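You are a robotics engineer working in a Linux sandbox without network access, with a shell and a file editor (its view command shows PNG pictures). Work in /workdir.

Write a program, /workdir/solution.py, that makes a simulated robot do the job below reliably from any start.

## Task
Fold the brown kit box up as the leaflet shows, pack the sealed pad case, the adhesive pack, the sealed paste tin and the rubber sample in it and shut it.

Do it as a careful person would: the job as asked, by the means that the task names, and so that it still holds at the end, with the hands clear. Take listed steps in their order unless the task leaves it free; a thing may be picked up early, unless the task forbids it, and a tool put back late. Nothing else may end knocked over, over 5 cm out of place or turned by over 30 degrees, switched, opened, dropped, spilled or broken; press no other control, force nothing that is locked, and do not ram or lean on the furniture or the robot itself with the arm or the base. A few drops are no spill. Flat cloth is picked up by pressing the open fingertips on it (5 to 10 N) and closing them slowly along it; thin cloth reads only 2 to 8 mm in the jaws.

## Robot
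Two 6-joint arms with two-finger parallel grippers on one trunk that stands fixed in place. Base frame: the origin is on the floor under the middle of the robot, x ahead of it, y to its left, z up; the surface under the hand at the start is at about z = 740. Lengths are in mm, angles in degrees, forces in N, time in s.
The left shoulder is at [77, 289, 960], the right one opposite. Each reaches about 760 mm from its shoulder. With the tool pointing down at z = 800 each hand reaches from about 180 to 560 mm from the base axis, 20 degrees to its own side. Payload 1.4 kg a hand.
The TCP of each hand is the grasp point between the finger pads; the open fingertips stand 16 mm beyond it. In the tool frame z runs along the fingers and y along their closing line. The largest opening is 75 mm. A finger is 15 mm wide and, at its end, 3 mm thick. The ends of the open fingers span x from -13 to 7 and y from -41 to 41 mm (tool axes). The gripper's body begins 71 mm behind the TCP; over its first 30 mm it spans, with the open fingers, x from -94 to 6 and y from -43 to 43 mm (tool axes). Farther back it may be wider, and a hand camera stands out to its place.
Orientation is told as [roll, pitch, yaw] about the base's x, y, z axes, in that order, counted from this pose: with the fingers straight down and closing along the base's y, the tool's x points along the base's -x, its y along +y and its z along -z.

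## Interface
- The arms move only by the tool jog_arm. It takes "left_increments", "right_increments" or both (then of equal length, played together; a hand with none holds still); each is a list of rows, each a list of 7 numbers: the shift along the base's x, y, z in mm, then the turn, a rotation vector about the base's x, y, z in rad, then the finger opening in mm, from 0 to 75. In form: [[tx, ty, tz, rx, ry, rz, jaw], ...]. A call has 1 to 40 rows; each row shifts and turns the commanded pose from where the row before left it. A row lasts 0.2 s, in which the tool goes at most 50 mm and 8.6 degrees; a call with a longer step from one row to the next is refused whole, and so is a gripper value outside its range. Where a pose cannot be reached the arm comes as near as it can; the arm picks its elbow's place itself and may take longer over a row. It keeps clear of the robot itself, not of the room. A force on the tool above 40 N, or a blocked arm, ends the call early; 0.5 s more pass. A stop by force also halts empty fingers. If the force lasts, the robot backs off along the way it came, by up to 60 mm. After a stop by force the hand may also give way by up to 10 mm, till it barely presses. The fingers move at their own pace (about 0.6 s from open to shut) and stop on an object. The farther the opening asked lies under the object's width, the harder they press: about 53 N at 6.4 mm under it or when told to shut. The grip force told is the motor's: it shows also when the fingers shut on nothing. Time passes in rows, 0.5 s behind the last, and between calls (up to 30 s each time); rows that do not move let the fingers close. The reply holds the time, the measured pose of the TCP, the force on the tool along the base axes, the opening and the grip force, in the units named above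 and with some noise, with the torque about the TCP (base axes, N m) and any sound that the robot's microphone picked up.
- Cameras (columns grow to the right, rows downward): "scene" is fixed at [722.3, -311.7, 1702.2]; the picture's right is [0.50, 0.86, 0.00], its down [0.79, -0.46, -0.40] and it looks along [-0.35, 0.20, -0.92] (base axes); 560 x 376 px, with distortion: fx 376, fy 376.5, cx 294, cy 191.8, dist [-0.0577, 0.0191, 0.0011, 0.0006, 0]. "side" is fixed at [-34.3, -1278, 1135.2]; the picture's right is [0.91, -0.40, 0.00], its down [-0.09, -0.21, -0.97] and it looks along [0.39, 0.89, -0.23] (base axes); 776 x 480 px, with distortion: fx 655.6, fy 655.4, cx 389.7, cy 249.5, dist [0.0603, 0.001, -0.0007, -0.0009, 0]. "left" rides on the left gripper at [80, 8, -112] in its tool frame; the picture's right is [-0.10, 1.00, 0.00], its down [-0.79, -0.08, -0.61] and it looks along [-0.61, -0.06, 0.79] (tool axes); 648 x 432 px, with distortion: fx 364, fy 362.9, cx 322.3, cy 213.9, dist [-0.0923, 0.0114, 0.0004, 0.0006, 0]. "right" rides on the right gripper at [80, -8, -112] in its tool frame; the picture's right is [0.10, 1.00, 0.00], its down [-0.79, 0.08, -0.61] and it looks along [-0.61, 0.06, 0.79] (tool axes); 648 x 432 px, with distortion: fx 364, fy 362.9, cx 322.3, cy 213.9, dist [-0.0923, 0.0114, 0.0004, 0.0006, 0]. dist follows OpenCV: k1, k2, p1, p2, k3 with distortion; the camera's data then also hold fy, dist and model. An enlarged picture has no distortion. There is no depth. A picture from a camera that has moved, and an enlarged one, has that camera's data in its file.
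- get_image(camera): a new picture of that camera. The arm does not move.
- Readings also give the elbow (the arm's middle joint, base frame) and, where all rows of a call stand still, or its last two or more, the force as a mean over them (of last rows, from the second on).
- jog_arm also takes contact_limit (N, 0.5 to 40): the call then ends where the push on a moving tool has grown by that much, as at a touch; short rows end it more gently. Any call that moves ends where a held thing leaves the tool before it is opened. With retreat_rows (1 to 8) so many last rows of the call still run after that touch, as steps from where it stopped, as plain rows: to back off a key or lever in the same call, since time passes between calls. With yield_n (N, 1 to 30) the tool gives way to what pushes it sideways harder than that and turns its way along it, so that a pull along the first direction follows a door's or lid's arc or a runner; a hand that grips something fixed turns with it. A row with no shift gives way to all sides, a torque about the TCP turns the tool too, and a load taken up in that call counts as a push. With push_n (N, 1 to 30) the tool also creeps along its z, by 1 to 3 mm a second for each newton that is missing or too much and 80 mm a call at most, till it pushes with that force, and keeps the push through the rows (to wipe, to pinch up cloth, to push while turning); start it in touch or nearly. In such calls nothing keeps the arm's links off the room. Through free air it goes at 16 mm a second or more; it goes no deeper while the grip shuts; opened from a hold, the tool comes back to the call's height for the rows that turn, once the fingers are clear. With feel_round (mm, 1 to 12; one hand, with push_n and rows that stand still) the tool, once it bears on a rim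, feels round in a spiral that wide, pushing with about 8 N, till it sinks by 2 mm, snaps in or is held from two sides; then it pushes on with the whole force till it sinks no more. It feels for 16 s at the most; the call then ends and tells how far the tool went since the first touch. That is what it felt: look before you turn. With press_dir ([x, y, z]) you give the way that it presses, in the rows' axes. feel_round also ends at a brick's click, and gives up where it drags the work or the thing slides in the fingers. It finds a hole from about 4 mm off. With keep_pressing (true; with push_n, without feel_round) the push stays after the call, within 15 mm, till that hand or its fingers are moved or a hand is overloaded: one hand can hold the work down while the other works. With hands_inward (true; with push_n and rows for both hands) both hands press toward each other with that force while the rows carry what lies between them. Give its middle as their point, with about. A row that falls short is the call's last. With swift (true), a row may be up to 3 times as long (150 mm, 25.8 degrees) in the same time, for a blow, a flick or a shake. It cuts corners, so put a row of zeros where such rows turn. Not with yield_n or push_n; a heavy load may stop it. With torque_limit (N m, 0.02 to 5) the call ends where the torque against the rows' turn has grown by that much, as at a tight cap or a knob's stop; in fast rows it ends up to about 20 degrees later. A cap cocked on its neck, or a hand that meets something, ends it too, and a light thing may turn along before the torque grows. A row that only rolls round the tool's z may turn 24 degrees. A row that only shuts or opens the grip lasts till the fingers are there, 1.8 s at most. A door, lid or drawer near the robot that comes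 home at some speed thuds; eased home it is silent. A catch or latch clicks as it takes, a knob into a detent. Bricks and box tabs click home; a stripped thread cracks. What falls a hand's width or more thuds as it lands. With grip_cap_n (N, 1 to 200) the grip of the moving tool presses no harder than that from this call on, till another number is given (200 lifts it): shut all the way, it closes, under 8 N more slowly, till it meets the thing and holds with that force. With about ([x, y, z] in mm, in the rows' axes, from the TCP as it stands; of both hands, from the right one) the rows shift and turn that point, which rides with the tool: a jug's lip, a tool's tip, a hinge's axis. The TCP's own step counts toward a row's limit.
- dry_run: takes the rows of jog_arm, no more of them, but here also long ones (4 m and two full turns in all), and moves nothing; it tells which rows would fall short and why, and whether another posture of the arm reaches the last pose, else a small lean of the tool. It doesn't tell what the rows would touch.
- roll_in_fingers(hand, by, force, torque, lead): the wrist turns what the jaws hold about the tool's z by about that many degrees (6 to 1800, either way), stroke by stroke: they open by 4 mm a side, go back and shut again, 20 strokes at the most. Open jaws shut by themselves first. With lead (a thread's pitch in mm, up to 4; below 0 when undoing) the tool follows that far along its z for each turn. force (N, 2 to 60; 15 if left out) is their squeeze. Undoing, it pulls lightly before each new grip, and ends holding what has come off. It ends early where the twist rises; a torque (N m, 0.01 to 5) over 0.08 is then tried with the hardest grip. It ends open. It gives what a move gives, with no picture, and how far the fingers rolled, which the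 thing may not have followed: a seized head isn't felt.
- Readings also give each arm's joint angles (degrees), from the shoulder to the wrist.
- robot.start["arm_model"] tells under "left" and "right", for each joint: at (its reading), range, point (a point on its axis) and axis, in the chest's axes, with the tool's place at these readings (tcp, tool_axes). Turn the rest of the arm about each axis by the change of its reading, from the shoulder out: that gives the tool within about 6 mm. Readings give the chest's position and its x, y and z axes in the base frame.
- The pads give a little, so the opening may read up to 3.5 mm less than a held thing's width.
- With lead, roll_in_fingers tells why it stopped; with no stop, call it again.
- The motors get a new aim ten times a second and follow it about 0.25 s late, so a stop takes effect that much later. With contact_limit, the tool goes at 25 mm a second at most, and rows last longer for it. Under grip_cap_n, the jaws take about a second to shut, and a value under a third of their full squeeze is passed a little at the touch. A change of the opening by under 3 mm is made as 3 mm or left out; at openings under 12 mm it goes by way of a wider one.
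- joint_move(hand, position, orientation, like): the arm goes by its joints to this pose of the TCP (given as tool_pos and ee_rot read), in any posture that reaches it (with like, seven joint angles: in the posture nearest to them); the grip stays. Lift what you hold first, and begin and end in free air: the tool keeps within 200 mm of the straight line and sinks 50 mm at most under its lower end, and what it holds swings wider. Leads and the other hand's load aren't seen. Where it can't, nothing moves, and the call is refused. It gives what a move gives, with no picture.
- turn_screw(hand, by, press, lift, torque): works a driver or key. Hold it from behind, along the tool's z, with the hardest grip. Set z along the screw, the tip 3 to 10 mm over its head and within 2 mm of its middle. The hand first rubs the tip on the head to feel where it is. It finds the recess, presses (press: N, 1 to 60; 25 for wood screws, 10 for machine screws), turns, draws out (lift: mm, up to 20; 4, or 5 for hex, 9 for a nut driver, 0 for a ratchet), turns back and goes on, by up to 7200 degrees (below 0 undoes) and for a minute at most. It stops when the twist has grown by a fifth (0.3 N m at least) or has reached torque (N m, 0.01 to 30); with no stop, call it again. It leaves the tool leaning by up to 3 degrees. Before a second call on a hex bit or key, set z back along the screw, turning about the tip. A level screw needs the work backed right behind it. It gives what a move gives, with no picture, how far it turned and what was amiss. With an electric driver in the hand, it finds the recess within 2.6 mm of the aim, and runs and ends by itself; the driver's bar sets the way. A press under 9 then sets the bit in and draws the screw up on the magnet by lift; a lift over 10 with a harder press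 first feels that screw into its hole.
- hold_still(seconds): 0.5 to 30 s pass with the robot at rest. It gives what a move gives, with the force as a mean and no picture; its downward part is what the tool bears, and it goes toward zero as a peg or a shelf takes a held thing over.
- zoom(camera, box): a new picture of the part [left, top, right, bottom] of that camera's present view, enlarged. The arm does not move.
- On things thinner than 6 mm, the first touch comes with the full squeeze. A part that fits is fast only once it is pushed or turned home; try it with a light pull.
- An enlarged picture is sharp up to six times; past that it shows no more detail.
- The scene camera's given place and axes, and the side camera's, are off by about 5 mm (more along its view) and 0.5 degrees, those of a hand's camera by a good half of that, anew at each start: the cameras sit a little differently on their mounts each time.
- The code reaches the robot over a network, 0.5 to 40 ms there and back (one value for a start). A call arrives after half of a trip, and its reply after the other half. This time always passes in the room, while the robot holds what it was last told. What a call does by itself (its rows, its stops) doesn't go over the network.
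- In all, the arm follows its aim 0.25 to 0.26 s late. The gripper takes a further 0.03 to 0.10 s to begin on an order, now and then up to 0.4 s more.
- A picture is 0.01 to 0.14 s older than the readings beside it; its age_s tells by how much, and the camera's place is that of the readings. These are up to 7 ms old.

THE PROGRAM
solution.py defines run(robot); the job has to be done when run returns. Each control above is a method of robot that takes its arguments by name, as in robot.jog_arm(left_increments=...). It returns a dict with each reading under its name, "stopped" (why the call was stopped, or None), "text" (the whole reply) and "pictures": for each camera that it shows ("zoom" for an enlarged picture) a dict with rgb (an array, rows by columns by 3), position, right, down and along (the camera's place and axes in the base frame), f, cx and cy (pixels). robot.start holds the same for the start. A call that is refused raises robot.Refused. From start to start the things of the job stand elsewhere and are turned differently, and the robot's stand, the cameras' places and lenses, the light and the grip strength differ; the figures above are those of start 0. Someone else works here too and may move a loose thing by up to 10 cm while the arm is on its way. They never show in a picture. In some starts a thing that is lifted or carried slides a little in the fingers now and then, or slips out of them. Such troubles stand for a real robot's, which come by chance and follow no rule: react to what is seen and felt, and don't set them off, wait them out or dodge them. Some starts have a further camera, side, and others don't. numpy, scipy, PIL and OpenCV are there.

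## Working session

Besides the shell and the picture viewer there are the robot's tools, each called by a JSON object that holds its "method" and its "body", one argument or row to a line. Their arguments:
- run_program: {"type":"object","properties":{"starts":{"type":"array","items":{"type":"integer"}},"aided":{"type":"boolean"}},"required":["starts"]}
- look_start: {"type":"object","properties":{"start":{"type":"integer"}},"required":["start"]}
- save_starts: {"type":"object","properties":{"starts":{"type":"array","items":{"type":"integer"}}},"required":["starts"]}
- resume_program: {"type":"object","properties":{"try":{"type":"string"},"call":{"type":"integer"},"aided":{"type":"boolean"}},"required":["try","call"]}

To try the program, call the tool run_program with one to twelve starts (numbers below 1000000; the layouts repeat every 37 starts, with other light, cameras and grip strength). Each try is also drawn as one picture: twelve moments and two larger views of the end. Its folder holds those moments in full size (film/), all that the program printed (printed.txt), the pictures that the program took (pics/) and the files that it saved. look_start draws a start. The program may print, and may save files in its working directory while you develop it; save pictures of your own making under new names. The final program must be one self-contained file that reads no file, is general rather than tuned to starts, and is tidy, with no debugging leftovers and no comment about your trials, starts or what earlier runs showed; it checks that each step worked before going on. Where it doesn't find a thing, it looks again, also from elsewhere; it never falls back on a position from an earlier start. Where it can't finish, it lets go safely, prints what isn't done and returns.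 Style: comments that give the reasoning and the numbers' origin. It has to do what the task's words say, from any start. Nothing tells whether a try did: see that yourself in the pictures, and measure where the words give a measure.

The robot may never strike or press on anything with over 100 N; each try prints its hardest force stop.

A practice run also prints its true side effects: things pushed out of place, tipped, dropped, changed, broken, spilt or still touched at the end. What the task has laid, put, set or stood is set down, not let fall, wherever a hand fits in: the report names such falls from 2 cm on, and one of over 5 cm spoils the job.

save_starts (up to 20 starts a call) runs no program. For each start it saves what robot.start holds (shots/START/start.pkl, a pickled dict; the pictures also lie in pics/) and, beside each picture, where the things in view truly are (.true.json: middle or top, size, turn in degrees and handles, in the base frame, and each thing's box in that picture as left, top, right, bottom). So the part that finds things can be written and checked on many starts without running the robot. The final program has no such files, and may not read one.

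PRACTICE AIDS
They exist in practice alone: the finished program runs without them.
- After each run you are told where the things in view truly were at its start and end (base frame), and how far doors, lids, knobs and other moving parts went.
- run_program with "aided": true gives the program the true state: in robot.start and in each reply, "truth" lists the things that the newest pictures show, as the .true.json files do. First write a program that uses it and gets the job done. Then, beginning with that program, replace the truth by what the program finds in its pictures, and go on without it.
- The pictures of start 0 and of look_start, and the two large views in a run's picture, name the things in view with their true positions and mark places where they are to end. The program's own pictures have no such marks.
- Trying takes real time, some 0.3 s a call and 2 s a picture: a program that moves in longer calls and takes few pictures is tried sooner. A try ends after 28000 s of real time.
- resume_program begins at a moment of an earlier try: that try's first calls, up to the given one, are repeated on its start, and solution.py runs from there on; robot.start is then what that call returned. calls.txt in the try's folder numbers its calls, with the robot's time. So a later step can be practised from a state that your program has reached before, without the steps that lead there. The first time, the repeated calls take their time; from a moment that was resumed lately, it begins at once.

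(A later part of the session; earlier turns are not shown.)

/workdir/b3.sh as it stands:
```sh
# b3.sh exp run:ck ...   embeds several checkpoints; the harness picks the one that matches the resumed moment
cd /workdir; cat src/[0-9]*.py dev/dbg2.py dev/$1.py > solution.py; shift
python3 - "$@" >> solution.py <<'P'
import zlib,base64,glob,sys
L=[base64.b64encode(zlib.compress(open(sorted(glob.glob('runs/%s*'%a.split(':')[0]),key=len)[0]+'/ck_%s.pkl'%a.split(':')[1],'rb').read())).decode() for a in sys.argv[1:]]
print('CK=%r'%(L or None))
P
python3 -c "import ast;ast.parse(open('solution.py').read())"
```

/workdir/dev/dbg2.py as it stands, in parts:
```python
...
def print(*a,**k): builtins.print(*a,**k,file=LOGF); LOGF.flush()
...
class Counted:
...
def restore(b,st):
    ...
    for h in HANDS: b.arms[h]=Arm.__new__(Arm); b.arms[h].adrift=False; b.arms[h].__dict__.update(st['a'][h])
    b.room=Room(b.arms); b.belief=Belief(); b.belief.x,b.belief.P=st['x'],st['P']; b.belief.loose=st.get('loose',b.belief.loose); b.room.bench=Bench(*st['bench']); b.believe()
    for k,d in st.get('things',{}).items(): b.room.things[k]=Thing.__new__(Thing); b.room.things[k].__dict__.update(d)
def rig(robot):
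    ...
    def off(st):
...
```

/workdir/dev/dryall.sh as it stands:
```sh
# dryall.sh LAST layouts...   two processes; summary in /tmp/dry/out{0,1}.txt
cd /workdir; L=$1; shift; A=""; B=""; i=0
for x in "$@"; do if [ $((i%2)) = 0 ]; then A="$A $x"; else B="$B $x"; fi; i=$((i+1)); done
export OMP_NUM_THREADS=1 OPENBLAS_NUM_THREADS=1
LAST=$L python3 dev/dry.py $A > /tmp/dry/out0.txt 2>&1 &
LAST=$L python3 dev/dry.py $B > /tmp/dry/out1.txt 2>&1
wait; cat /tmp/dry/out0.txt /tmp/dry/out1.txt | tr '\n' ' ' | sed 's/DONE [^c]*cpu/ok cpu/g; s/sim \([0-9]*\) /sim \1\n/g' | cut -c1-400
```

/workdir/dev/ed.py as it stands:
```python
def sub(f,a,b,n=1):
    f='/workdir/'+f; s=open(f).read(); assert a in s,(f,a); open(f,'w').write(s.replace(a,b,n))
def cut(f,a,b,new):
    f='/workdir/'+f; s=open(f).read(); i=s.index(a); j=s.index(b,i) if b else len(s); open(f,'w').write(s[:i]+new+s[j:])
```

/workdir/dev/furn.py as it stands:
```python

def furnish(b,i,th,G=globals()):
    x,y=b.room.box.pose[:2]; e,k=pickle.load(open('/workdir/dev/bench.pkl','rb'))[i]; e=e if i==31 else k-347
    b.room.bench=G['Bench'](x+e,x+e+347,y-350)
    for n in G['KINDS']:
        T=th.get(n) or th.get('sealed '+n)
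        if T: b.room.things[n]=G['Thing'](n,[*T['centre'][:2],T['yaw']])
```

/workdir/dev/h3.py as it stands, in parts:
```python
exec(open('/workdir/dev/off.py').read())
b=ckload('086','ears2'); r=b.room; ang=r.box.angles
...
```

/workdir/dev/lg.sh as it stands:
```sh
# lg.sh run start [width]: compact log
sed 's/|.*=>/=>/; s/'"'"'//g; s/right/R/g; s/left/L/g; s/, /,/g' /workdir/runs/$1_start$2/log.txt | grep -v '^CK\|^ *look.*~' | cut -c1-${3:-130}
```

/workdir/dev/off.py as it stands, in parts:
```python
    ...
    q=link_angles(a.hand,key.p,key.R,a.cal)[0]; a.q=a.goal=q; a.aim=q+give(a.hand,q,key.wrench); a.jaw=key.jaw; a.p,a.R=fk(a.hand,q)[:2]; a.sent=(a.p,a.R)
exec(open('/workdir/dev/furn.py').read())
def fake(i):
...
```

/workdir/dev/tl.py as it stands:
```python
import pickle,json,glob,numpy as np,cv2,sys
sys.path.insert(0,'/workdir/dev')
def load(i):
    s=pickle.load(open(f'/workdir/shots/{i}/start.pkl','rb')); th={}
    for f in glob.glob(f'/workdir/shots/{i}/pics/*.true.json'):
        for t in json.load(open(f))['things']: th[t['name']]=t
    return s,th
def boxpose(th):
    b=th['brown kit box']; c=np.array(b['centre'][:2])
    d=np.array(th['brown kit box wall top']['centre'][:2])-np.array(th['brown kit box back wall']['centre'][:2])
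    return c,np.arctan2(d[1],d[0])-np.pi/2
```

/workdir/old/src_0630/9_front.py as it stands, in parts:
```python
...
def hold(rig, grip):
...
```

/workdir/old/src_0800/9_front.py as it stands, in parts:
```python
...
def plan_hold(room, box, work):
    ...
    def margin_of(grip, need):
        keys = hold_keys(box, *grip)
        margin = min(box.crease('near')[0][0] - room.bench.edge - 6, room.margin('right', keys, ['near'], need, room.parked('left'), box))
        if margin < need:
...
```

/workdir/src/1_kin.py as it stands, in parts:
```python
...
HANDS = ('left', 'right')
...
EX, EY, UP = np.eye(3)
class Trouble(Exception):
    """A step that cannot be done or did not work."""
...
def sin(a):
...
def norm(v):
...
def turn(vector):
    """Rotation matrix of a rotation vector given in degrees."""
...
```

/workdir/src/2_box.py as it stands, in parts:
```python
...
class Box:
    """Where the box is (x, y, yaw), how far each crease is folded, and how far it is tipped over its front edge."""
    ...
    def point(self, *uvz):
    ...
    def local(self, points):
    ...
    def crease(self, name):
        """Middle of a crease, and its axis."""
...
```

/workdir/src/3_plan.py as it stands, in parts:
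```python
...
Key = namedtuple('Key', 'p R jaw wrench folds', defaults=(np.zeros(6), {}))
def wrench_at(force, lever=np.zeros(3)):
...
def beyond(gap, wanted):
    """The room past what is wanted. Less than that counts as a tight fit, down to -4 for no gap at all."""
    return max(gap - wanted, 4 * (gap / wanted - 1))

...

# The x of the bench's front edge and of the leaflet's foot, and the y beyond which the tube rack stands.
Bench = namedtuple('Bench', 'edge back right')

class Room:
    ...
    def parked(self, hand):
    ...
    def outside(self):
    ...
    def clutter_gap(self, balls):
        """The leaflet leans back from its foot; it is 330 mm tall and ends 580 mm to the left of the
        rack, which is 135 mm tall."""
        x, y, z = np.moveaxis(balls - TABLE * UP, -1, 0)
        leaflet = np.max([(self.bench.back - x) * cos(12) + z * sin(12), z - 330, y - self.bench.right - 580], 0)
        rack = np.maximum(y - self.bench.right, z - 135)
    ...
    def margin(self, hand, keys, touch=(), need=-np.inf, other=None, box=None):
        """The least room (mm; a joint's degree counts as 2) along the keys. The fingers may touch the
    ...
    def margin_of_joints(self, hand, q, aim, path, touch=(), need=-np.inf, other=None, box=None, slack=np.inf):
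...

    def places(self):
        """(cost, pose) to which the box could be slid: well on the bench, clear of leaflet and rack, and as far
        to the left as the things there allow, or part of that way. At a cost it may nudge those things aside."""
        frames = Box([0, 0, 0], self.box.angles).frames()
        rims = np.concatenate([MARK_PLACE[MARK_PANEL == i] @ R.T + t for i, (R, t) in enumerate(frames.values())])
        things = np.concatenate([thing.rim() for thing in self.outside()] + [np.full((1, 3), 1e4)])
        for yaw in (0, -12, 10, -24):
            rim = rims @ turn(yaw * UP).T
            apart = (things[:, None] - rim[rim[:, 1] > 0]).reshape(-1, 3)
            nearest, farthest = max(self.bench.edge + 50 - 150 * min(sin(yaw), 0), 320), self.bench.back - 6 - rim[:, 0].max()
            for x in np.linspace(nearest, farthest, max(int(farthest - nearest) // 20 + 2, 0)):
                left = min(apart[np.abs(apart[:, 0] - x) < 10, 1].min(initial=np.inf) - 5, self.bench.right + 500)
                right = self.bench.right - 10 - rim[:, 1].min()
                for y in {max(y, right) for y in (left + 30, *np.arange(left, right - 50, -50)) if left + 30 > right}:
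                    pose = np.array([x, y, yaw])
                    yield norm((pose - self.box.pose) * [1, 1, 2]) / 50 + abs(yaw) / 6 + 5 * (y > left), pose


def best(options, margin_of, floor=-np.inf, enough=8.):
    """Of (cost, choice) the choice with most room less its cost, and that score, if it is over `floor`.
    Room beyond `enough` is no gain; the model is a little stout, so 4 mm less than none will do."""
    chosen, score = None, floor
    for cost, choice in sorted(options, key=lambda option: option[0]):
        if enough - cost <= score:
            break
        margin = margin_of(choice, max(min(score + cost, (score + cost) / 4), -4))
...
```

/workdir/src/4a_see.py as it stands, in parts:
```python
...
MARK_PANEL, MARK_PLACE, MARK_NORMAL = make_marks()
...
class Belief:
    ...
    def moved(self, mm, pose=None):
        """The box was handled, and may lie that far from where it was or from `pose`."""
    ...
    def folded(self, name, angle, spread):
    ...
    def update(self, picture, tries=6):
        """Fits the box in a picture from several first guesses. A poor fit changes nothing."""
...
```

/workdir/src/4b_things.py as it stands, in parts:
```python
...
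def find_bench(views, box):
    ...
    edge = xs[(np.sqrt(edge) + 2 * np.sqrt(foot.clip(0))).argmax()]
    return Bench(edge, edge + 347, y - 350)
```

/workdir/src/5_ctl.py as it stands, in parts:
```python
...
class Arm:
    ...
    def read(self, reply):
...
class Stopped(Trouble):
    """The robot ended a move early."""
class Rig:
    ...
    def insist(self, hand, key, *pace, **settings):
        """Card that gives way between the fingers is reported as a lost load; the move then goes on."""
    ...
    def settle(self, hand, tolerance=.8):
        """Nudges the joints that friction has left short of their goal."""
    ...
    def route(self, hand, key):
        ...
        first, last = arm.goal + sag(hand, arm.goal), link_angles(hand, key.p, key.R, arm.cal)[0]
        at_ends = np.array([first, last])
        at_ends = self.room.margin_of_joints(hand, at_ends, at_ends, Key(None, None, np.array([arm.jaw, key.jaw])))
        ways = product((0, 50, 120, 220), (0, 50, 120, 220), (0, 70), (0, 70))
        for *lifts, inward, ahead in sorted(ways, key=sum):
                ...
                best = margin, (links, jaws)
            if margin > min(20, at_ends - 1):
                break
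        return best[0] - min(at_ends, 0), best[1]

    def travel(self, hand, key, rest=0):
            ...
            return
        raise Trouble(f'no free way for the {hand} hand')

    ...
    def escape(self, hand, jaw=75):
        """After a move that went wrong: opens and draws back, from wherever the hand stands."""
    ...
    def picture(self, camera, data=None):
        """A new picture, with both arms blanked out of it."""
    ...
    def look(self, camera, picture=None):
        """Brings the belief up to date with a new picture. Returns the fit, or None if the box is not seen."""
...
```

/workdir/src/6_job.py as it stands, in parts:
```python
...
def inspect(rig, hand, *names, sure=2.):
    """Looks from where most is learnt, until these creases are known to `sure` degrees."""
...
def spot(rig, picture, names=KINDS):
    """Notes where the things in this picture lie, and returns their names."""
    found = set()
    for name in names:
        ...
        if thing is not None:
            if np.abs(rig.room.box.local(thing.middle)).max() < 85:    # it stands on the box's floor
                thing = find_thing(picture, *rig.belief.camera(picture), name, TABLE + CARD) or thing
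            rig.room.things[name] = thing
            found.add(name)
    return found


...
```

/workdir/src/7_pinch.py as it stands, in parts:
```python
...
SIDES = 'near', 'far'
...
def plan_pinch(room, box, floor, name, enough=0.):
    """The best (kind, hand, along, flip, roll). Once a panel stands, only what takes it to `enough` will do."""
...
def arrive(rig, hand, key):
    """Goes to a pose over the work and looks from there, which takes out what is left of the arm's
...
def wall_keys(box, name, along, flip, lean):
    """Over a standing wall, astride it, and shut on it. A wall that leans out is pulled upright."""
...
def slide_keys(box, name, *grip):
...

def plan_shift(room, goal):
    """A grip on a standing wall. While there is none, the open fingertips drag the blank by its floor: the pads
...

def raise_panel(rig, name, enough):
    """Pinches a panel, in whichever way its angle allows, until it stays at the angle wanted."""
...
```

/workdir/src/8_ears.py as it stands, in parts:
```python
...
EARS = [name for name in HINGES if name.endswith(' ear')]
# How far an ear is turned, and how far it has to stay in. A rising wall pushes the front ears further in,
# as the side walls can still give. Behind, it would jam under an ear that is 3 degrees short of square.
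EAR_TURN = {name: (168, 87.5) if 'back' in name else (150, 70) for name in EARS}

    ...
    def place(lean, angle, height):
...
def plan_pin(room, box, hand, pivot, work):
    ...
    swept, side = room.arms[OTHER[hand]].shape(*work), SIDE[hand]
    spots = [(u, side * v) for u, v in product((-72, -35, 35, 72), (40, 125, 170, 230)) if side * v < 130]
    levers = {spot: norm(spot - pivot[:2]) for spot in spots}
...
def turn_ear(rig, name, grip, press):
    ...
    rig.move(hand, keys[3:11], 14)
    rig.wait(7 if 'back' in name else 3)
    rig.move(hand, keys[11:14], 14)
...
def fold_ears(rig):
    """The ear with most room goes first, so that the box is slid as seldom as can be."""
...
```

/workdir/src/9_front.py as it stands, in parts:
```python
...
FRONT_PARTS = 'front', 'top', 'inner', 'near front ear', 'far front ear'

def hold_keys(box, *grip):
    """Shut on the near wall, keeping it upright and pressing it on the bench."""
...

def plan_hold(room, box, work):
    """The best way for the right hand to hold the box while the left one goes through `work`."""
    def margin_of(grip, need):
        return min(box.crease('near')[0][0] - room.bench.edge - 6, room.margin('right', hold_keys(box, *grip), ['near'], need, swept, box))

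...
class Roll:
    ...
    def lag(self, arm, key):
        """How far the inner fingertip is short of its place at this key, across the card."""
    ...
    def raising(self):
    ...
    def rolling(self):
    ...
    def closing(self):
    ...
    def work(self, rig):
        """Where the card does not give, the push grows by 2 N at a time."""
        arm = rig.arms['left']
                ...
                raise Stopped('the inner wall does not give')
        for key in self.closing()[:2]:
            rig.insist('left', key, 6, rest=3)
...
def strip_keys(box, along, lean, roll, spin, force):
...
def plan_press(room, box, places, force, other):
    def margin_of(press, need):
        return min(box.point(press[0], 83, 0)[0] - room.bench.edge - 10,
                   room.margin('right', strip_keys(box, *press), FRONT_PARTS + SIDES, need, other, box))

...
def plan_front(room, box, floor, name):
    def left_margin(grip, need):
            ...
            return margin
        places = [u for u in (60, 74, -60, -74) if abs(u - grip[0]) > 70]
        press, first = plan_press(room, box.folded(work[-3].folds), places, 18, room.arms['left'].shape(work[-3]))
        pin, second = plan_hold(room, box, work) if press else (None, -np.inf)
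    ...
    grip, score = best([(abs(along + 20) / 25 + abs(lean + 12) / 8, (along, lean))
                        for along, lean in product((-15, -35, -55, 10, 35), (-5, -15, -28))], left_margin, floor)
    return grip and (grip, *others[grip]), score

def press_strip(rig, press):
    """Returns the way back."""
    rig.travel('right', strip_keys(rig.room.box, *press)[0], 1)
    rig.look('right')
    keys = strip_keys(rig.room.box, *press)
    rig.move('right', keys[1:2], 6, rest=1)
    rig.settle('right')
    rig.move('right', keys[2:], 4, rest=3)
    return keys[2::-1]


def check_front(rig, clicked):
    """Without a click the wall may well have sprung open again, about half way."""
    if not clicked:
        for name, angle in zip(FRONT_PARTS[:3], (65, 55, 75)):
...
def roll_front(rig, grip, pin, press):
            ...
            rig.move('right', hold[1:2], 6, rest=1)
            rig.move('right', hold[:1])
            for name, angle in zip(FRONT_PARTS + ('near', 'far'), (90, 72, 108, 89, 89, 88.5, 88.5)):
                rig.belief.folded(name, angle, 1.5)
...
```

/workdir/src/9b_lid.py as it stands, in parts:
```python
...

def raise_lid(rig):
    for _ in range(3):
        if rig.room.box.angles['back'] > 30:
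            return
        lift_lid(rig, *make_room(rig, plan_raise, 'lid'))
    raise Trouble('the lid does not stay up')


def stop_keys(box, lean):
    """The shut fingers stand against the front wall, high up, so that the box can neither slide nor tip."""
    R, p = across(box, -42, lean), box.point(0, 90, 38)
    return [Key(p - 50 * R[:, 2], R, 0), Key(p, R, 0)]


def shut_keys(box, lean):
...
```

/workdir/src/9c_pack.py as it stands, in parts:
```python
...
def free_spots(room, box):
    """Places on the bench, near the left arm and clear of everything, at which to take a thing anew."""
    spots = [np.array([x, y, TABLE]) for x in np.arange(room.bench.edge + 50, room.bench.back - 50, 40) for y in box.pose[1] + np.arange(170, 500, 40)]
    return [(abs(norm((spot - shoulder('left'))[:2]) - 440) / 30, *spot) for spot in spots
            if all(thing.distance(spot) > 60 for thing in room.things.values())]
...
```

```bash
cd /workdir; cp -r src old/src_0930; cat > /tmp/e1.py <<'E'
exec(open('/workdir/dev/ed.py').read())
f='src/3_plan.py'
sub(f,"""    return max(gap - wanted, 4 * (gap / wanted - 1))""","""    return min(gap, 0) + max(gap - wanted, 4 * (max(gap, 0) / wanted - 1))""")
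sub(f,"""# The x of the bench's front edge and of the leaflet's foot, and the y beyond which the tube rack stands.
Bench = namedtuple('Bench', 'edge back right')""","""# The x of the bench's front edge and of the leaflet's foot, the y beyond which the tube rack stands,
# and the y at which the leaflet ends.
Bench = namedtuple('Bench', 'edge back right end')""")
sub(f,'''        """The leaflet leans back from its foot; it is 330 mm tall and ends 580 mm to the left of the
        rack, which is 135 mm tall."""''','''        """The leaflet leans back from its foot and is 330 mm tall; the rack is 135 mm tall."""''')
sub(f,"y - self.bench.right - 580]","y - self.bench.end]")
cut(f,"    def places(self):","def best(",'''    def places(self):
        """(cost, pose) to which the box could be slid: well on the bench, clear of leaflet and rack, and as far
        to the left as the things there allow, or part of that way. Fingers need room between walls and things."""
        def leftmost(x, yaw):
            apart = (things[:, None] - rims[rims[:, 1] > 0] @ turn(yaw * UP).T).reshape(-1, 3)
            return min(apart[np.abs(apart[:, 0] - x) < 10, 1].min(initial=np.inf) - 5, self.bench.right + 500)

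        frames, now = Box([0, 0, 0], self.box.angles).frames(), self.box.pose
        rims = [MARK_PLACE[MARK_PANEL == i] @ R.T + t for i, (R, t) in enumerate(frames.values())]
        rims = np.concatenate(rims + [[(u, 136, 0) for u in range(-130, 131, 13)]])
        things = np.concatenate([thing.rim() for thing in self.outside()] + [np.full((1, 3), 1e4)])
        overlap = max(now[1] - leftmost(*now[::2]), 0)
        for yaw in [yaw for yaw in (0, -12, 10, -24) if abs(yaw - now[2]) > 3] + [now[2]]:
            rim = rims @ turn(yaw * UP).T
            nearest, farthest = max(self.bench.edge + 50 - 150 * min(sin(yaw), 0), 320), self.bench.back - 6 - rim[:, 0].max()
            right = self.bench.right - 10 - rim[:, 1].min()
            for x in np.linspace(nearest, farthest, max(int(farthest - nearest) // 20 + 2, 0)):
                lefts = [leftmost(*on_way) for on_way in np.linspace(now[::2], [x, yaw], 9)]
                for y in {max(y, right) for y in np.arange(lefts[-1], right - 50, -50)}:
                    if y <= lefts[-1] and min(y, now[1]) <= min(lefts) + overlap + 3:
                        pose = np.array([x, y, yaw])
                        yield norm((pose - now) * [1, 1, 2]) / 50 + abs(yaw) / 6, pose


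''')
f='src/4b_things.py'
sub(f,"return Bench(edge, edge + 347, y - 350)","return Bench(edge, edge + 347, y - 350, y + 230)")
f='src/5_ctl.py'
cut(f,"        at_ends = np.array([first, last])","        ways = product(","""        at_ends = [self.room.margin_of_joints(hand, q[None], q[None], Key(None, None, np.array([end.jaw])))
                   for q, end in zip((first, last), ends)]
""")
sub(f,"min(20, at_ends - 1)","min(20, min(at_ends) - 1)")
sub(f,"return best[0] - min(at_ends, 0), best[1]","return best[0] - min(at_ends[0], -1.5), best[1]")
sub(f,"raise Trouble(f'no free way","raise Stopped(f'no free way")
f='src/6_job.py'
sub(f,'''    """Notes where the things in this picture lie, and returns their names."""
    found = set()''','''    """Notes where the things in this picture lie, and returns their names. Where one lies, the leaflet does not stand."""
    found, room = set(), rig.room''')
sub(f,"""            if np.abs(rig.room.box.local(thing.middle)).max() < 85:""","""            if np.abs(room.box.local(thing.middle)).max() < 85:""")
sub(f,"""            rig.room.things[name] = thing
""","""            room.things[name] = thing
            behind = thing.rim()[thing.rim()[:, 0] > room.bench.back - 5, 1].min(initial=np.inf)
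            room.bench = room.bench._replace(end=np.clip(behind - 15, room.bench.right + 510, room.bench.end))
""")
f='src/7_pinch.py'
cut(f,"def plan_shift(","def raise_panel(",'''def slide_way(box, goal):
    """The box at the corners of an L: it is turned and pushed across where it is farthest from the things."""
    corner = np.where([True, False, True], *((goal, box.pose) if goal[1] > box.pose[1] else (box.pose, goal)))
    return [box, Box(corner, box.angles), Box(goal, box.angles)]


def plan_shift(room, goal):
    """A grip on a standing wall. While there is none, the open fingertips drag the blank by its middle: the pads
    hold with a friction of 0.8, and the card on the bench with only 0.3. They cannot turn it, though."""
    def margin_of(grip, need):
        touch = grip[0], grip[0] + ' front ear', grip[0] + ' back ear', 'top', 'inner'
        return min(room.margin('right', slide_keys(box, *grip)[2 * (i == 1):], touch, need, box=box, other=room.parked('left'))
                   for i, box in enumerate(slide_way(room.box, goal)))

    walls = [name for name in SIDES if room.box.angles[name] > 50]
    grips = [(abs(grip[1]) / 50 + abs(grip[3]) / 5, grip) for grip in product(walls, (0, -50, 50), (1, -1), (0, 20, -20))]
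    if not walls and abs(goal[2] - room.box.pose[2]) < 3:
        grips = [(abs(u) / 15 + abs(spin - 20) / 40 + tilt / 5, ('floor', u, -66, spin, tilt, spin, 70))
                 for u, spin, tilt in product((0, -30, 30), (20, 60, -30), (0, 15))]
    return best(grips, margin_of)[0]


def shift(rig, goal, grip):
    """Slides the box, and sees where that leaves the things beside it. A wall is lifted by 5 mm for that, or
    card that overhangs the bench would catch on its edge."""
    room, arm, planned, by_wall = rig.room, rig.arms['right'], rig.room.box, grip[0] in SIDES
    if arrive(rig, 'right', slide_keys(planned, *grip)[0]):
        keys = slide_keys(room.box, *grip)
        try:
            rig.move('right', keys[1:2])
            rig.move('right', keys[2:], 4, rest=3)
            if not by_wall or 1 < arm.gap < 5:
                for box in slide_way(room.box, goal)[1:]:
                    start, keys = keys[3], slide_keys(box, *grip)
                    way = keys[3].p - start.p
                    rub = wrench_at(-.3 * start.wrench[2] * way / max(norm(way), 10))
                    rig.move('right', [key._replace(p=key.p + 5 * by_wall * UP, wrench=key.wrench + rub) for key in (start, keys[3])], 6)
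                    rig.belief.moved(0, box.pose)
                if by_wall:
                    rig.move('right', keys[3:], 3)
                    rig.settle('right', 3)
            rig.move('right', keys[1:2], 6, rest=1, grip_cap_n=200)
            rig.move('right', keys[:1])
        except Stopped as stop:
            print(stop)
            rig.escape('right')
            rig.belief.moved(40)
        rig.belief.moved(12)
        if by_wall:
            rig.belief.folded(grip[0], planned.angles[grip[0]], 3)
    inspect(rig, 'right')
    spot(rig, rig.picture('scene'), [thing.name for thing in room.outside()])


def make_room(rig, planner, *task, good=-1.):
    """A plan for the task. If there is no good one, the box is first slid to where there is."""
    room = rig.room
    for _ in range(3):
        plan, score = planner(room, room.box, -np.inf, *task)
        move, score = None, score + 3
        if plan is not None and score - 3 > good:
            break
        for cost, pose in sorted(room.places(), key=lambda place: place[0]):
            there, gain = planner(room, Box(pose, room.box.angles), score + cost, *task)
            grip = there and plan_shift(room, pose)
            if grip:
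                move, score = (pose, grip), gain - cost
                if gain > 1:
                    break
        if move is None:
            break
        shift(rig, *move)
        good = -12
    else:
        plan = planner(room, room.box, -np.inf, *task)[0]
    if plan is None:
        raise Trouble(f'no room for the hands ({task[0]})')
    return plan


''')
f='src/8_ears.py'
sub(f,"if side * v < 130]","if side * v < (130 if box.angles['front'] < 10 else 60)]")
f='src/9_front.py'
cut(f,"def hold_keys(","def plan_hold(",'''def aside(key):
    """From here the right hand can turn and travel without coming near the left one."""
    return key._replace(p=key.p - 100 * EY + 15 * UP)


def hold_keys(box, *grip):
    """Shut on the near wall, keeping it upright and pressing it on the bench."""
    keys = wall_keys(box, 'near', *grip)
    origin, axis = box.crease('near')
    keys[-1] = keys[-1]._replace(R=turn(axis) @ keys[-1].R)
    return keys + [keys[-1]._replace(wrench=wrench_at(-12 * UP, origin - keys[-1].p), folds={'near': 90})]


''')
cut(f,'''        """Where the card does not give''',"        for key in self.closing()[:2]:",'''        """Where the card does not give, the push grows by 2 N at a time, as long as the arm can take that."""
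        arm = rig.arms['left']
        for key in self.raising()[1:]:
            rig.insist('left', key, 6, rest=2)
        for row in self.rolling():
            for extra in (0, 2, 4, 6) if row[4] else (0, 2):
                key = self.key(*row[:6], row[6] + extra, *row[7:])
                rig.insist('left', key, 6, rest=2)
                if self.lag(arm, key) < 3 + row[3] / 15 or norm(arm.sent[0] - arm.p) > 95:
                    break
''')
sub(f,"""        places = [u for u in (60, 74, -60, -74) if abs(u - grip[0]) > 70]
        press, first = plan_press(room, box.folded(work[-3].folds), places, 18,""","""        press, first = plan_press(room, box.folded(work[-3].folds), (60, 74), 18,""")
sub(f,"product((-15, -35, -55, 10, 35), (-5, -15, -28))","product((-15, -35, -55), (-5, -15, -28))")
cut(f,"def press_strip(","def check_front(",'''def press_strip(rig, press):
    """Returns the way back."""
    over = strip_keys(rig.room.box, *press)[0]
    rig.travel('right', aside(over))
    rig.move('right', [over], 20, rest=1)
    rig.look('right')
    keys = strip_keys(rig.room.box, *press)
    rig.move('right', keys[1:2], 6, rest=1)
    rig.settle('right')
    rig.move('right', keys[2:], 4, rest=3)
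    return keys[2::-1] + [aside(over)]


''')
sub(f,"""            rig.move('right', hold[:1])
""","""            rig.move('right', [hold[0], aside(hold[0])])
""")
sub(f,"room.margin('right', strip_keys(box, *press), FRONT_PARTS + SIDES, need, other, box))","room.margin('right', [aside(keys[0]), *keys], FRONT_PARTS + SIDES, need, other, box))")
sub(f,"""        return min(box.point(press[0], 83, 0)[0]""","""        keys = strip_keys(box, *press)
        return min(box.point(press[0], 83, 0)[0]""")
sub(f,"""        return min(box.crease('near')[0][0] - room.bench.edge - 6, room.margin('right', hold_keys(box, *grip), ['near'], need, swept, box))""",
"""        keys = hold_keys(box, *grip)
        return min(box.crease('near')[0][0] - room.bench.edge - 6, room.margin('right', [aside(keys[0]), *keys], ['near'], need, swept, box))""")
f='src/9b_lid.py'
cut(f,"def raise_lid(","def stop_keys(",'''def raise_lid(rig):
    """The back ears are looked at anew, as the work since may have pushed one out."""
    for _ in range(3):
        if rig.room.box.angles['back'] > 30:
            return
        for ear in BACK_EARS:
            rig.belief.folded(ear, min(rig.room.box.angles[ear], 88), 7)
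        inspect(rig, 'right', *BACK_EARS, sure=1.5)
        fold_ears(rig)
        lift_lid(rig, *make_room(rig, plan_raise, 'lid'))
    raise Trouble('the lid does not stay up')


''')
f='src/8_ears.py'
sub(f,"# How far an ear is turned","BACK_EARS = [name for name in EARS if 'back' in name]\n# How far an ear is turned")
sub(f,"(168, 87.5) if 'back' in name else","(168, 87.5) if name in BACK_EARS else")
sub(f,"7 if 'back' in name else 3","7 if name in BACK_EARS else 3")
f='src/9c_pack.py'
sub(f,"for y in box.pose[1] + np.arange(170, 500, 40)]","\n             for y in np.arange(room.bench.right + 680, box.pose[1] + 150, -35)]")
sub(f,"room.bench.back - 50, 40) \n","room.bench.back - 50, 40)\n")
sub(f,'''    """Places on the bench, near the left arm and clear of everything, at which to take a thing anew."""''','''    """Places near the left arm and clear of everything, at which to take a thing anew. The bench ends 700 mm
    to the left of the rack."""''')
sub('dev/furn.py',"y-350)","y-350,y+230)")
sub('dev/furn.py',"""[*T['centre'][:2],T['yaw']])""","""[*T['centre'][:2],T['yaw']])
    for t in b.room.things.values():
        behind=t.rim()[t.rim()[:,0]>b.room.bench.back-5,1].min(initial=np.inf); b.room.bench=b.room.bench._replace(end=np.clip(behind-15,b.room.bench.right+510,b.room.bench.end))""")
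sub('dev/dbg2.py',"Bench(*st['bench'])","Bench(*(*st['bench'],st['bench'][2]+580)[:4])")
sub('dev/off.py',"Bench(*st['bench'])","Bench(*(*st['bench'],st['bench'][2]+580)[:4])")
E
python3 /tmp/e1.py; sed -n 156,279p src/4a_see.py
```

```text
class Belief:
    """One Kalman filter for both arms' calibration, the scene camera's, the box's place and its creases."""

    PART = {'left': np.arange(18), 'right': np.arange(18, 36), 'scene': np.arange(36, 42),
            'pose': np.arange(42, 45), 'angles': np.arange(45, 45 + len(HINGES))}
    NOISE = np.r_[np.full(3, .7), np.full(3, .12), np.full(len(HINGES), .2)]    # what no calibration explains

    def __init__(self):
        spread = np.r_[CAL_SPREAD, CAL_SPREAD, 6, 6, 6, .5, .5, .5, np.zeros(3 + len(HINGES))]
        self.x, self.P = np.zeros(len(spread)), np.diag(spread ** 2)
        self.x[self.PART['pose']] = 420, -160, 0    # only the middle of the first search
        self.random = np.random.default_rng(0)
        self.loose = np.ones(len(HINGES), bool)

    def box(self):
        return Box(self.x[self.PART['pose']], dict(zip(HINGES, self.x[self.PART['angles']])))

    def doubt(self, name):
        return np.sqrt(np.diag(self.P)[self.PART['angles']][HINGES.index(name)])

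    def loosen(self, part, spread):
        self.P[self.PART[part], self.PART[part]] += np.square(spread)

    def moved(self, mm, pose=None):
        """The box was handled, and may lie that far from where it was or from `pose`."""
        self.loosen('pose', [mm, mm, mm / 3])
        if pose is not None:
            self.x[self.PART['pose']] = pose

    def folded(self, name, angle, spread):
        i = self.PART['angles'][HINGES.index(name)]
        self.P[i], self.P[:, i] = 0, 0
        self.x[i], self.P[i, i] = angle, spread ** 2

    def locked(self, *names):
        """These creases are held square by the tabs from now on."""
        for name in names:
            self.folded(name, 89.5, .2)
            self.loose[HINGES.index(name)] = False

    def camera(self, picture, x=None):
        cal = (self.x if x is None else x)[self.PART[picture.camera]]
        if picture.links is None:
            return picture.position + cal[:3], turn(cal[3:]) @ picture.axes
        p, R = true_pose(picture.camera, picture.links, cal)
        place, axes = MOUNT[picture.camera]
        return p + R @ (place + cal[6:9]), R @ turn(cal[9:12]) @ axes

    def update(self, picture, tries=6):
        """Fits the box in a picture from several first guesses. A poor fit changes nothing."""
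        def relative(x):
            (eye, axes), box = self.camera(picture, x), Box(x[self.PART['pose']])
            return box.local(eye) + TABLE * UP, box.axes.T @ axes

        eye, axes = relative(self.x)

        def change_for(x):
            p, R = relative(x)
            return np.r_[p - eye, turn_of(R @ axes.T), (x - self.x)[self.PART['angles']]]

        def linear(x):
            H, at = np.zeros((len(self.NOISE), len(x))), change_for(x)
            H[6:, self.PART['angles']] = np.eye(len(HINGES))
            for i in np.r_[self.PART[picture.camera], self.PART['pose']]:
                H[:, i] = (change_for(x + .01 * np.eye(len(x))[i]) - at) / .01
            spread = H @ self.P @ H.T + np.diag(self.NOISE ** 2)
            return at, H, spread, self.P @ H.T @ np.linalg.inv(spread)

        if picture.links is not None:
            self.loosen(picture.camera, .025 * CAL_SPREAD)    # the errors change with the posture
        at, H, spread, gain = linear(self.x)
        draws = self.random.multivariate_normal(at, spread, 4 * tries) * 1.2
        fits = []
        for draw in np.r_[[at], np.stack([draws, -draws], 1).reshape(-1, len(at))]:
            fits.append(fit_edges(picture, eye, axes, self.x[self.PART['angles']], spread, draw))
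            fit = max(fits, key=lambda one: one.score)
            if len(fits) >= tries and fit.share > .75:
                break
        if fit.share < GOOD_FIT:
            return fit
        x = self.x + gain @ fit.change
        at, H, spread, gain = linear(x)
        self.x = self.x + gain @ (fit.change - at + H @ (x - self.x))
        self.P = self.P - gain @ (spread - np.linalg.inv(np.linalg.inv(spread) + fit.information)) @ gain.T
        self.P = (self.P + self.P.T) / 2
        return fit

    def doubt_after(self, hand, key):
        """How unsure (mm and degrees) the box's place and creases would still be after a look from there."""
        eye, axes = key.p + key.R @ MOUNT[hand][0], key.R @ MOUNT[hand][1]
        edges = visible_edges(self.box(), eye)
        free, z = in_sight((edges.point - eye) @ axes), (edges.point - eye) @ axes[:, 2]
        if (free & edges.wide).sum() < 35:
            return np.inf
        weight = free * np.where(edges.wide, 1, .3) / edge_noise(z / 340, edges.wide, edges.outline) ** 2 / 6
        place, _, yaw = np.diag(self.P)[self.PART['pose']]
        prior = np.r_[place + 4, place + 4, 4, .1, .1, yaw + .1, np.diag(self.P)[self.PART['angles']] + .04]
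        after = np.diag(np.linalg.inv(np.diag(1 / prior) + edges.slope.T @ (edges.slope * weight[:, None])))
        return np.sqrt(after[:2].sum() / 2 + after[6:].sum())

    def search(self, pictures, reach, swing):
        """Tries the box everywhere within `reach` mm and `swing` degrees: card is wanted just inside its
        outline and none just outside."""
        box, views = self.box(), []
        for picture in pictures:
            eye, axes = self.camera(picture)
            edges = visible_edges(box, eye)
            point, across = edges.point[edges.wide][::4], edges.across[edges.wide][::4]
            points = box.local(np.concatenate([point - 14 * across, point - 35 * across, point + 14 * across]))
            bright = (picture.light > np.log(80)) & (picture.free > 0)
            grey = np.percentile(picture.tan[bright], 25) if bright.any() else 0.
            card = np.abs(picture.tan - grey - CARD_TAN) < .2
            evidence = cv2.GaussianBlur((2. * card - 1).astype(np.float32) * picture.free, (0, 0), picture.f / 90)
            views.append((picture, eye, axes, evidence, points, np.repeat([.5, .5, -1], len(point))))
        pose = box.pose
        for mm, degrees, count in ((reach, swing, 29), (24, 6, 9)):
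            line = np.linspace(-mm, mm, count)
            places = np.array([(pose[0] + x, pose[1] + y, TABLE) for x in line for y in line])
            yaws = pose[2] + np.linspace(-degrees, degrees, count)
            scores = np.array([sum(sample(evidence, picture.pixels(places[:, None] + points @ turn(yaw * UP).T, eye, axes))
                                   @ signs for picture, eye, axes, evidence, points, signs in views) for yaw in yaws])
            i, j = np.unravel_index(scores.argmax(), scores.shape)
            pose = np.array([*places[j, :2], yaws[i]])
        self.moved(14, pose)
```

```bash
cd /workdir; cat > /tmp/e2.py <<'E'
exec(open('/workdir/dev/ed.py').read())
f='src/8_ears.py'
sub(f,"""    spots = [(u, side * v) for u, v in product((-72, -35, 35, 72), (40, 125, 170, 230)) if side * v < (130 if box.angles['front'] < 10 else 60)]""",
"""    flat = (-300 if box.angles['back'] + box.angles['lid'] < 8 else -60), (130 if box.angles['front'] < 10 else 60)
    spots = [(u, side * v) for u, v in product((-72, -35, 35, 72), (40, 125, 170, 230)) if flat[0] < side * v < flat[1]]""")
sub('src/9b_lid.py',"inspect(rig, 'right', *BACK_EARS, sure=1.5)","inspect(rig, 'right', *BACK_EARS)")
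sub('src/9b_lid.py',"min(rig.room.box.angles[ear], 88), 7)","rig.room.box.angles[ear], 8)")
E
python3 /tmp/e2.py; sh b3.sh f1; time sh dev/dryall.sh 9 0 1 13 36
```

```text
0 DONE front=90 top=90 inner=90 back=87 lid=88 flap=75 near=90 nfe=90 nbe=94 nw=90 far=90 ffe=90 fbe=94 fw=90    cpu 85 sim 891
13 STOP pack the four things no room for the hands (packing)    cpu 71 sim 735
1 STOP raise the side walls no room for the hands (far)    cpu 10 sim 4
36 STOP pack the four things the adhesive pack is out of reach    cpu 138 sim 860
real	2m36.914s
user	4m50.235s
sys	0m9.909s
```

```bash
cd /workdir; for i in 1 13 36; do echo "-- $i"; sed 's/|.*=>/=>/' /tmp/dry/log$i.txt | grep 'shift\|no room\|==\|carry\|cpu' | cut -c1-200; done; sh dev/lg.sh 098 1 | head -8; cat > /tmp/t1.py <<'E'
exec(open('/workdir/dev/off.py').read())
for i in (1,13,36):
    b=fake(i); r=b.room; print(i,r.box.pose,np.array(r.bench),[(t.name[:3],t.pose.round()) for t in r.things.values()])
    if i==1: print([(round(c,1),p.round()) for c,p in r.places()])
E
python3 /tmp/t1.py
```

```text
-- 1
   no room at [ 487. -228.   19.] Bench(edge=np.float64(349.99999999999994), back=np.float64(697.0), right=np.float64(-578.0), end=np.float64(2.0)) {}
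STOP raise the side walls no room for the hands (far)
-- 13
== raise the side walls near=77 far=90 ffe=-18 fbe=-18 [ 413. -274.    7.] [0. 0. 0.]
shift [ 418. -280.  -12.] ('near', 0, 1, 0) => 77 d 0 0 0 t126
== fold the ears in top=15 near=77 nfe=76 nbe=94 far=90 ffe=76 fbe=94 [ 418. -280.  -12.] [0. 0. 0.]
shift [ 417. -268.  -24.] ('near', 0, 1, 0) => 77 d 0 0 0 t319
== roll the front wall over front=90 top=90 inner=90 near=90 nfe=90 nbe=94 far=90 ffe=90 fbe=94 [ 417. -268.  -24.] [0. 0. 0.]
shift [ 408. -282.    0.] ('near', 0, 1, 0) => 90 d 0 0 0 t497
shift [ 408. -232.    0.] ('near', 0, 1, 0) => 90 d 0 0 0 t623
== fold the wings and the flap front=90 top=90 inner=90 flap=53 near=90 nfe=90 nbe=94 nw=86 far=90 ffe=90 fbe=94 fw=90 [ 408. -232.    0.] [0. 0. 0.]
shift [ 366. -256.  -12.] ('far', 0, 1, 0) => 90 d 0 0 0 t689
== raise the lid front=90 top=90 inner=90 back=40 lid=8 flap=53 near=90 nfe=90 nbe=94 nw=86 far=90 ffe=90 fbe=94 fw=90 [ 366. -256.  -12.] [0. 0. 0.]
   no room at [ 366. -256.  -12.] Bench(edge=np.float64(250.0), back=np.float64(597.0), right=np.float64(-624.0), end=np.float64(-44.0)) {'front': 90, 'top': 90, 'inner': 90, 'back': 40, 'lid': 8, 'fl
STOP pack the four things no room for the hands (packing)
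-- 36
shift [ 374. -169.    0.] ('far', 0, 1, 0) => 77 d 0 0 0 t75
shift [ 368. -193.  -24.] ('far', 0, -1, 0) => 88 d 0 0 0 t123
== raise the side walls near=77 far=88 ffe=-12 fbe=-12 [ 368. -193.  -24.] [0. 0. 0.]
shift [ 374. -162.    0.] ('near', 0, 1, 0) => 77 d 0 0 0 t301
== fold the ears in top=15 near=77 nfe=76 nbe=94 far=88 ffe=76 fbe=94 [ 374. -162.    0.] [0. 0. 0.]
shift [ 387. -191.  -12.] ('near', 0, 1, 0) => 77 d 0 0 0 t389
   cpu plan_front 68
== roll the front wall over front=90 top=90 inner=90 near=90 nfe=90 nbe=94 far=90 ffe=90 fbe=94 [ 387. -191.  -12.] [0. 0. 0.]
shift [ 412. -197.    0.] ('near', 0, 1, 0) => 90 d 0 0 0 t566
shift [ 412. -128.    0.] ('near', 0, 1, 0) => 90 d 0 0 0 t697
== fold the wings and the flap front=90 top=90 inner=90 flap=53 near=90 nfe=90 nbe=94 nw=88 far=90 ffe=90 fbe=94 fw=90 [ 412. -128.    0.] [0. 0. 0.]
== raise the lid front=90 top=90 inner=90 back=40 lid=8 flap=53 near=90 nfe=90 nbe=94 nw=88 far=90 ffe=90 fbe=94 fw=90 [ 412. -128.    0.] [0. 0. 0.]
shift [ 387. -101.  -12.] ('near', 0, 1, 0) => 90 d 0 0 0 t819
carry pad case[418.  95.  -1.] False left 15 46 -1 pad case[ 339. -132.  258.] 258 n402 [ 387. -101.  -12.]
== find the blank  [ 492. -227.   20.] [ 487. -228.   19.]
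shift [ 425. -240.    0.] (floor,0,-40,20,0,20,70) => nan d -64 -14 8 t68
Lift far (R,0,1,40) => 11 d 0 0 0 t98
Lift far (R,0,1,40) => 22 d -2 -1 1 t121
Climb far (R,0,1,59) => 86 d 2 3 -1 t157
Lift near (R,-60,-1,40) => 14 d -1 -1 0 t176
Climb near (R,-60,-1,34) => 71 d -5 -2 1 t210
== raise the side walls near=71 far=85 ffe=-10 fbe=-10 [ 419. -242.   29.] [ 417. -243.   28.]
1 [ 487.  -228.    19.4] [ 350.  697. -578.    2.] [('pad', array([615.,  25.,   4.])), ('adh', array([528., 100.,  77.])), ('pas', array([696.,  97., -62.])), ('rub', array([408.,  78., -39.]))]
[(np.float64(1.9), array([ 400., -240.,    0.])), (np.float64(2.5), array([ 400., -144.,    0.])), (np.float64(2.0), array([ 400., -194.,    0.])), (np.float64(1.6), array([ 418., -240.,    0.])), (np.float64(2.3), array([ 418., -144.,    0.])), (np.float64(1.7), array([ 418., -194.,    0.])), (np.float64(1.3), array([ 437., -240.,    0.])), (np.float64(1.4), array([ 437., -196.,    0.])), (np.float64(2.1), array([ 437., -146.,    0.])), (np.float64(1.0), array([ 455., -240.,    0.])), (np.float64(1.2), array([ 455., -198.,    0.])), (np.float64(1.9), array([ 455., -148.,    0.])), (np.float64(0.9), array([ 473., -240.,    0.])), (np.float64(1.0), array([ 473., -198.,    0.])), (np.float64(1.8), array([ 473., -148.,    0.])), (np.float64(0.8), array([ 492., -240.,    0.])), (np.float64(1.0), array([ 492., -199.,    0.])), (np.float64(0.9), array([ 510., -240.,    0.])), (np.float64(1.0), array([ 510., -202.,    0.])), (np.float64(1.2), array([ 528., -240.,    0.])), (np.float64(1.2), array([ 528., -205.,    0.])), (np.float64(1.4), array([ 547., -240.,    0.])), (np.float64(1.5), array([ 547., -205.,    0.])), (np.float64(3.7), array([ 431., -205.,  -12.])), (np.float64(4.2), array([ 431., -155.,  -12.])),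 (np.float64(3.7), array([ 431., -234.,  -12.])), (np.float64(4.0), array([ 450., -160.,  -12.])), (np.float64(3.5), array([ 450., -234.,  -12.])), (np.float64(3.5), array([ 450., -210.,  -12.])), (np.float64(3.3), array([ 469., -233.,  -12.])), (np.float64(3.6), array([ 469., -183.,  -12.])), (np.float64(3.3), array([ 469., -234.,  -12.])), (np.float64(3.5), array([ 489., -190.,  -12.])), (np.float64(3.3), array([ 489., -234.,  -12.])), (np.float64(3.5), array([ 508., -192.,  -12.])), (np.float64(3.3), array([ 508., -234.,  -12.])), (np.float64(3.6), array([ 527., -195.,  -12.])), (np.float64(3.5), array([ 527., -234.,  -12.])), (np.float64(4.0), array([ 400., -152.,   10.])), (np.float64(3.5), array([ 400., -202.,   10.])), (np.float64(3.5), array([ 400., -234.,   10.])), (np.float64(3.2), array([ 419., -199.,   10.])), (np.float64(3.8), array([ 419., -149.,   10.])), (np.float64(3.1), array([ 419., -234.,   10.])), (np.float64(2.9), array([ 438., -193.,   10.])), (np.float64(3.7), array([ 438., -143.,   10.])), (np.float64(2.7), array([ 438., -234.,   10.])), (np.float64(2.6), array([ 457., -198.,   10.])), (np.float64(3.4), array([ 457., -148.,   10.])), (np.float64(2.4), array([ 457., -234.,   10.])), (np.float64(2.9), array([ 476., -168.,   10.])), (np.float64(2.1), array([ 476., -218.,   10.])), (np.float64(2.1), array([ 476., -234.,   10.])), (np.float64(2.9), array([ 494., -167.,   10.])), (np.float64(2.1), array([ 494., -234.,   10.])), (np.float64(2.1), array([ 494., -217.,   10.])), (np.float64(2.4), array([ 513., -217.,   10.])), (np.float64(3.1), array([ 513., -167.,   10.])), (np.float64(2.3), array([ 513., -234.,   10.])), (np.float64(5.8), array([ 461., -222.,  -24.])), (np.float64(6.1), array([ 461., -172.,  -24.])), (np.float64(5.8), array([ 461., -243.,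  -24.])), (np.float64(5.7), array([ 478., -225.,  -24.])), (np.float64(6.0), array([ 478., -175.,  -24.])), (np.float64(5.8), array([ 478., -243.,  -24.])), (np.float64(5.7), array([ 494., -232.,  -24.])), (np.float64(6.0), array([ 494., -182.,  -24.])), (np.float64(5.8), array([ 494., -243.,  -24.])), (np.float64(5.8), array([ 511., -240.,  -24.])), (np.float64(6.0), array([ 511., -190.,  -24.])), (np.float64(5.8), array([ 511., -243.,  -24.])), (np.float64(5.4), array([ 400., -160.,   19.])), (np.float64(5.0), array([ 400., -237.,   19.])), (np.float64(5.0), array([ 400., -210.,   19.])), (np.float64(4.6), array([ 419., -237.,   19.])), (np.float64(4.7), array([ 419., -206.,   19.])), (np.float64(5.2), array([ 419., -156.,   19.])), (np.float64(5.0), array([ 438., -153.,   19.])), (np.float64(4.2), array([ 438., -237.,   19.])), (np.float64(4.3), array([ 438., -203.,   19.])), (np.float64(5.0), array([ 456., -144.,   19.])), (np.float64(3.9), array([ 456., -237.,   19.])), (np.float64(4.1), array([ 456., -194.,   19.])), (np.float64(3.5), array([ 475., -237.,   19.])), (np.float64(3.9), array([ 475., -196.,   19.])), (np.float64(4.9), array([ 475., -146.,   19.]))]
13 [ 413.  -274.     7.2] [ 250.  597. -624.  -44.] [('pad', array([527., -57.,   4.])), ('adh', array([299., -75.,   0.])), ('pas', array([273., -12., 165.])), ('rub', array([431., -11.,  73.]))]
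36 [ 324.  -185.    -4.9] [ 201.   548.  -535.     3.8] [('pad', array([418.,  95.,  -1.])), ('adh', array([ 561.,   42., -157.])), ('pas', array([328.,  81.,  50.])), ('rub', array([228.,  -3., -67.]))]
```

```bash
cd /workdir; cat > /tmp/t1.py <<'E'
exec(open('/workdir/dev/off.py').read())
b=fake(1); r=b.room
for c,p in sorted(r.places(),key=lambda x:x[0]):
    if p[2]>15 and p[1]<-200:
        g,s=plan_pinch(r,Box(p,r.box.angles),-np.inf,'far'); w=min(r.why,key=r.why.get)
        print(p.round(),g and g[1:],round(s,1),w,plan_shift(r,p),min(r.why,key=r.why.get),round(min(r.why.values())))
E
python3 /tmp/t1.py
```

```text
[ 475. -237.   19.] None -inf reach None back -6
[ 456. -237.   19.] ('right', 0, -1, 40) -9.7 joints None back -6
[ 438. -237.   19.] ('right', -60, 1, 40) 6.8 strain None back -6
[ 438. -203.   19.] ('right', 0, -1, 40) 4.4 reach None back -6
[ 419. -237.   19.] ('right', 0, 1, 40) 8.0 strain None back -6
[ 419. -206.   19.] ('right', 0, 1, 40) 8.0 strain None back -6
[ 400. -237.   19.] ('right', 0, 1, 40) 8.0 strain None back -6
[ 400. -210.   19.] ('right', 0, 1, 40) 8.0 strain None back -6
```

```bash
cd /workdir; cat > /tmp/e2.py <<'E'
exec(open('/workdir/dev/ed.py').read())
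sub('src/7_pinch.py',"grip[0] + ' back ear', 'top', 'inner'","grip[0] + ' back ear', 'top', 'inner', 'back'")
E
python3 /tmp/e2.py; cat > /tmp/t1.py <<'E'
exec(open('/workdir/dev/off.py').read())
from collections import Counter
for i,pose in ((36,[387,-101,-12]),(35,None)):
    b=fake(i); r=b.room
    ang=dict(front=90,top=90,inner=90,near=90,far=90,back=40,lid=8,flap=53); ang.update({e:90 for e in EARS}); ang.update({'near wing':88,'far wing':88})
    r.box=Box(pose or r.box.pose,ang); r.things.pop('pad case'); t=r.things.pop('adhesive pack'); print(i,t.pose,np.array(r.bench),r.box.pose,[(x.name[:3],x.pose.round()) for x in r.things.values()])
    out=[]
    for hand in HANDS:
        for tilt in TILTS+(55,):
            for c,az,tw,w in ways_round(hand,t):
                m=r.margin(hand,pick_keys(t,az,tilt,w)); out.append((round(m,1),hand,tilt,round(az),min(r.why,key=r.why.get)))
    print(sorted(out)[::-1][:8])
E
python3 /tmp/t1.py
```

```text
36 [ 561.   42. -157.] [ 201.   548.  -535.     3.8] [ 387. -101.  -12.] [('pas', array([328.,  81.,  50.])), ('rub', array([228.,  -3., -67.]))]
[(np.float64(-6.1), 'right', 48, -361, 'clutter'), (np.float64(-6.1), 'left', 48, -361, 'clutter'), (np.float64(-11.1), 'right', 55, -361, 'table'), (np.float64(-11.1), 'left', 55, -361, 'table'), (np.float64(-12.4), 'right', 55, -349, 'front'), (np.float64(-12.4), 'left', 55, -349, 'front'), (np.float64(-13.2), 'right', 35, -349, 'clutter'), (np.float64(-13.2), 'left', 35, -349, 'clutter')]
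35 [675.  61.  65.] [ 301.   648.  -552.     5.3] [ 452.  -202.   -18.4] [('pas', array([ 362.,   14., -155.])), ('rub', array([547., 105.,  87.]))]
[(np.float64(-16.6), 'right', 55, 41, 'clutter'), (np.float64(-21.3), 'right', 55, 53, 'clutter'), (np.float64(-30.1), 'right', 48, 41, 'reach'), (np.float64(-34.0), 'right', 55, 65, 'reach'), (np.float64(-39.6), 'right', 48, 53, 'reach'), (np.float64(-53.4), 'right', 42, 41, 'reach'), (np.float64(-55.6), 'left', 55, 41, 'reach'), (np.float64(-55.8), 'right', 48, 65, 'reach')]
```

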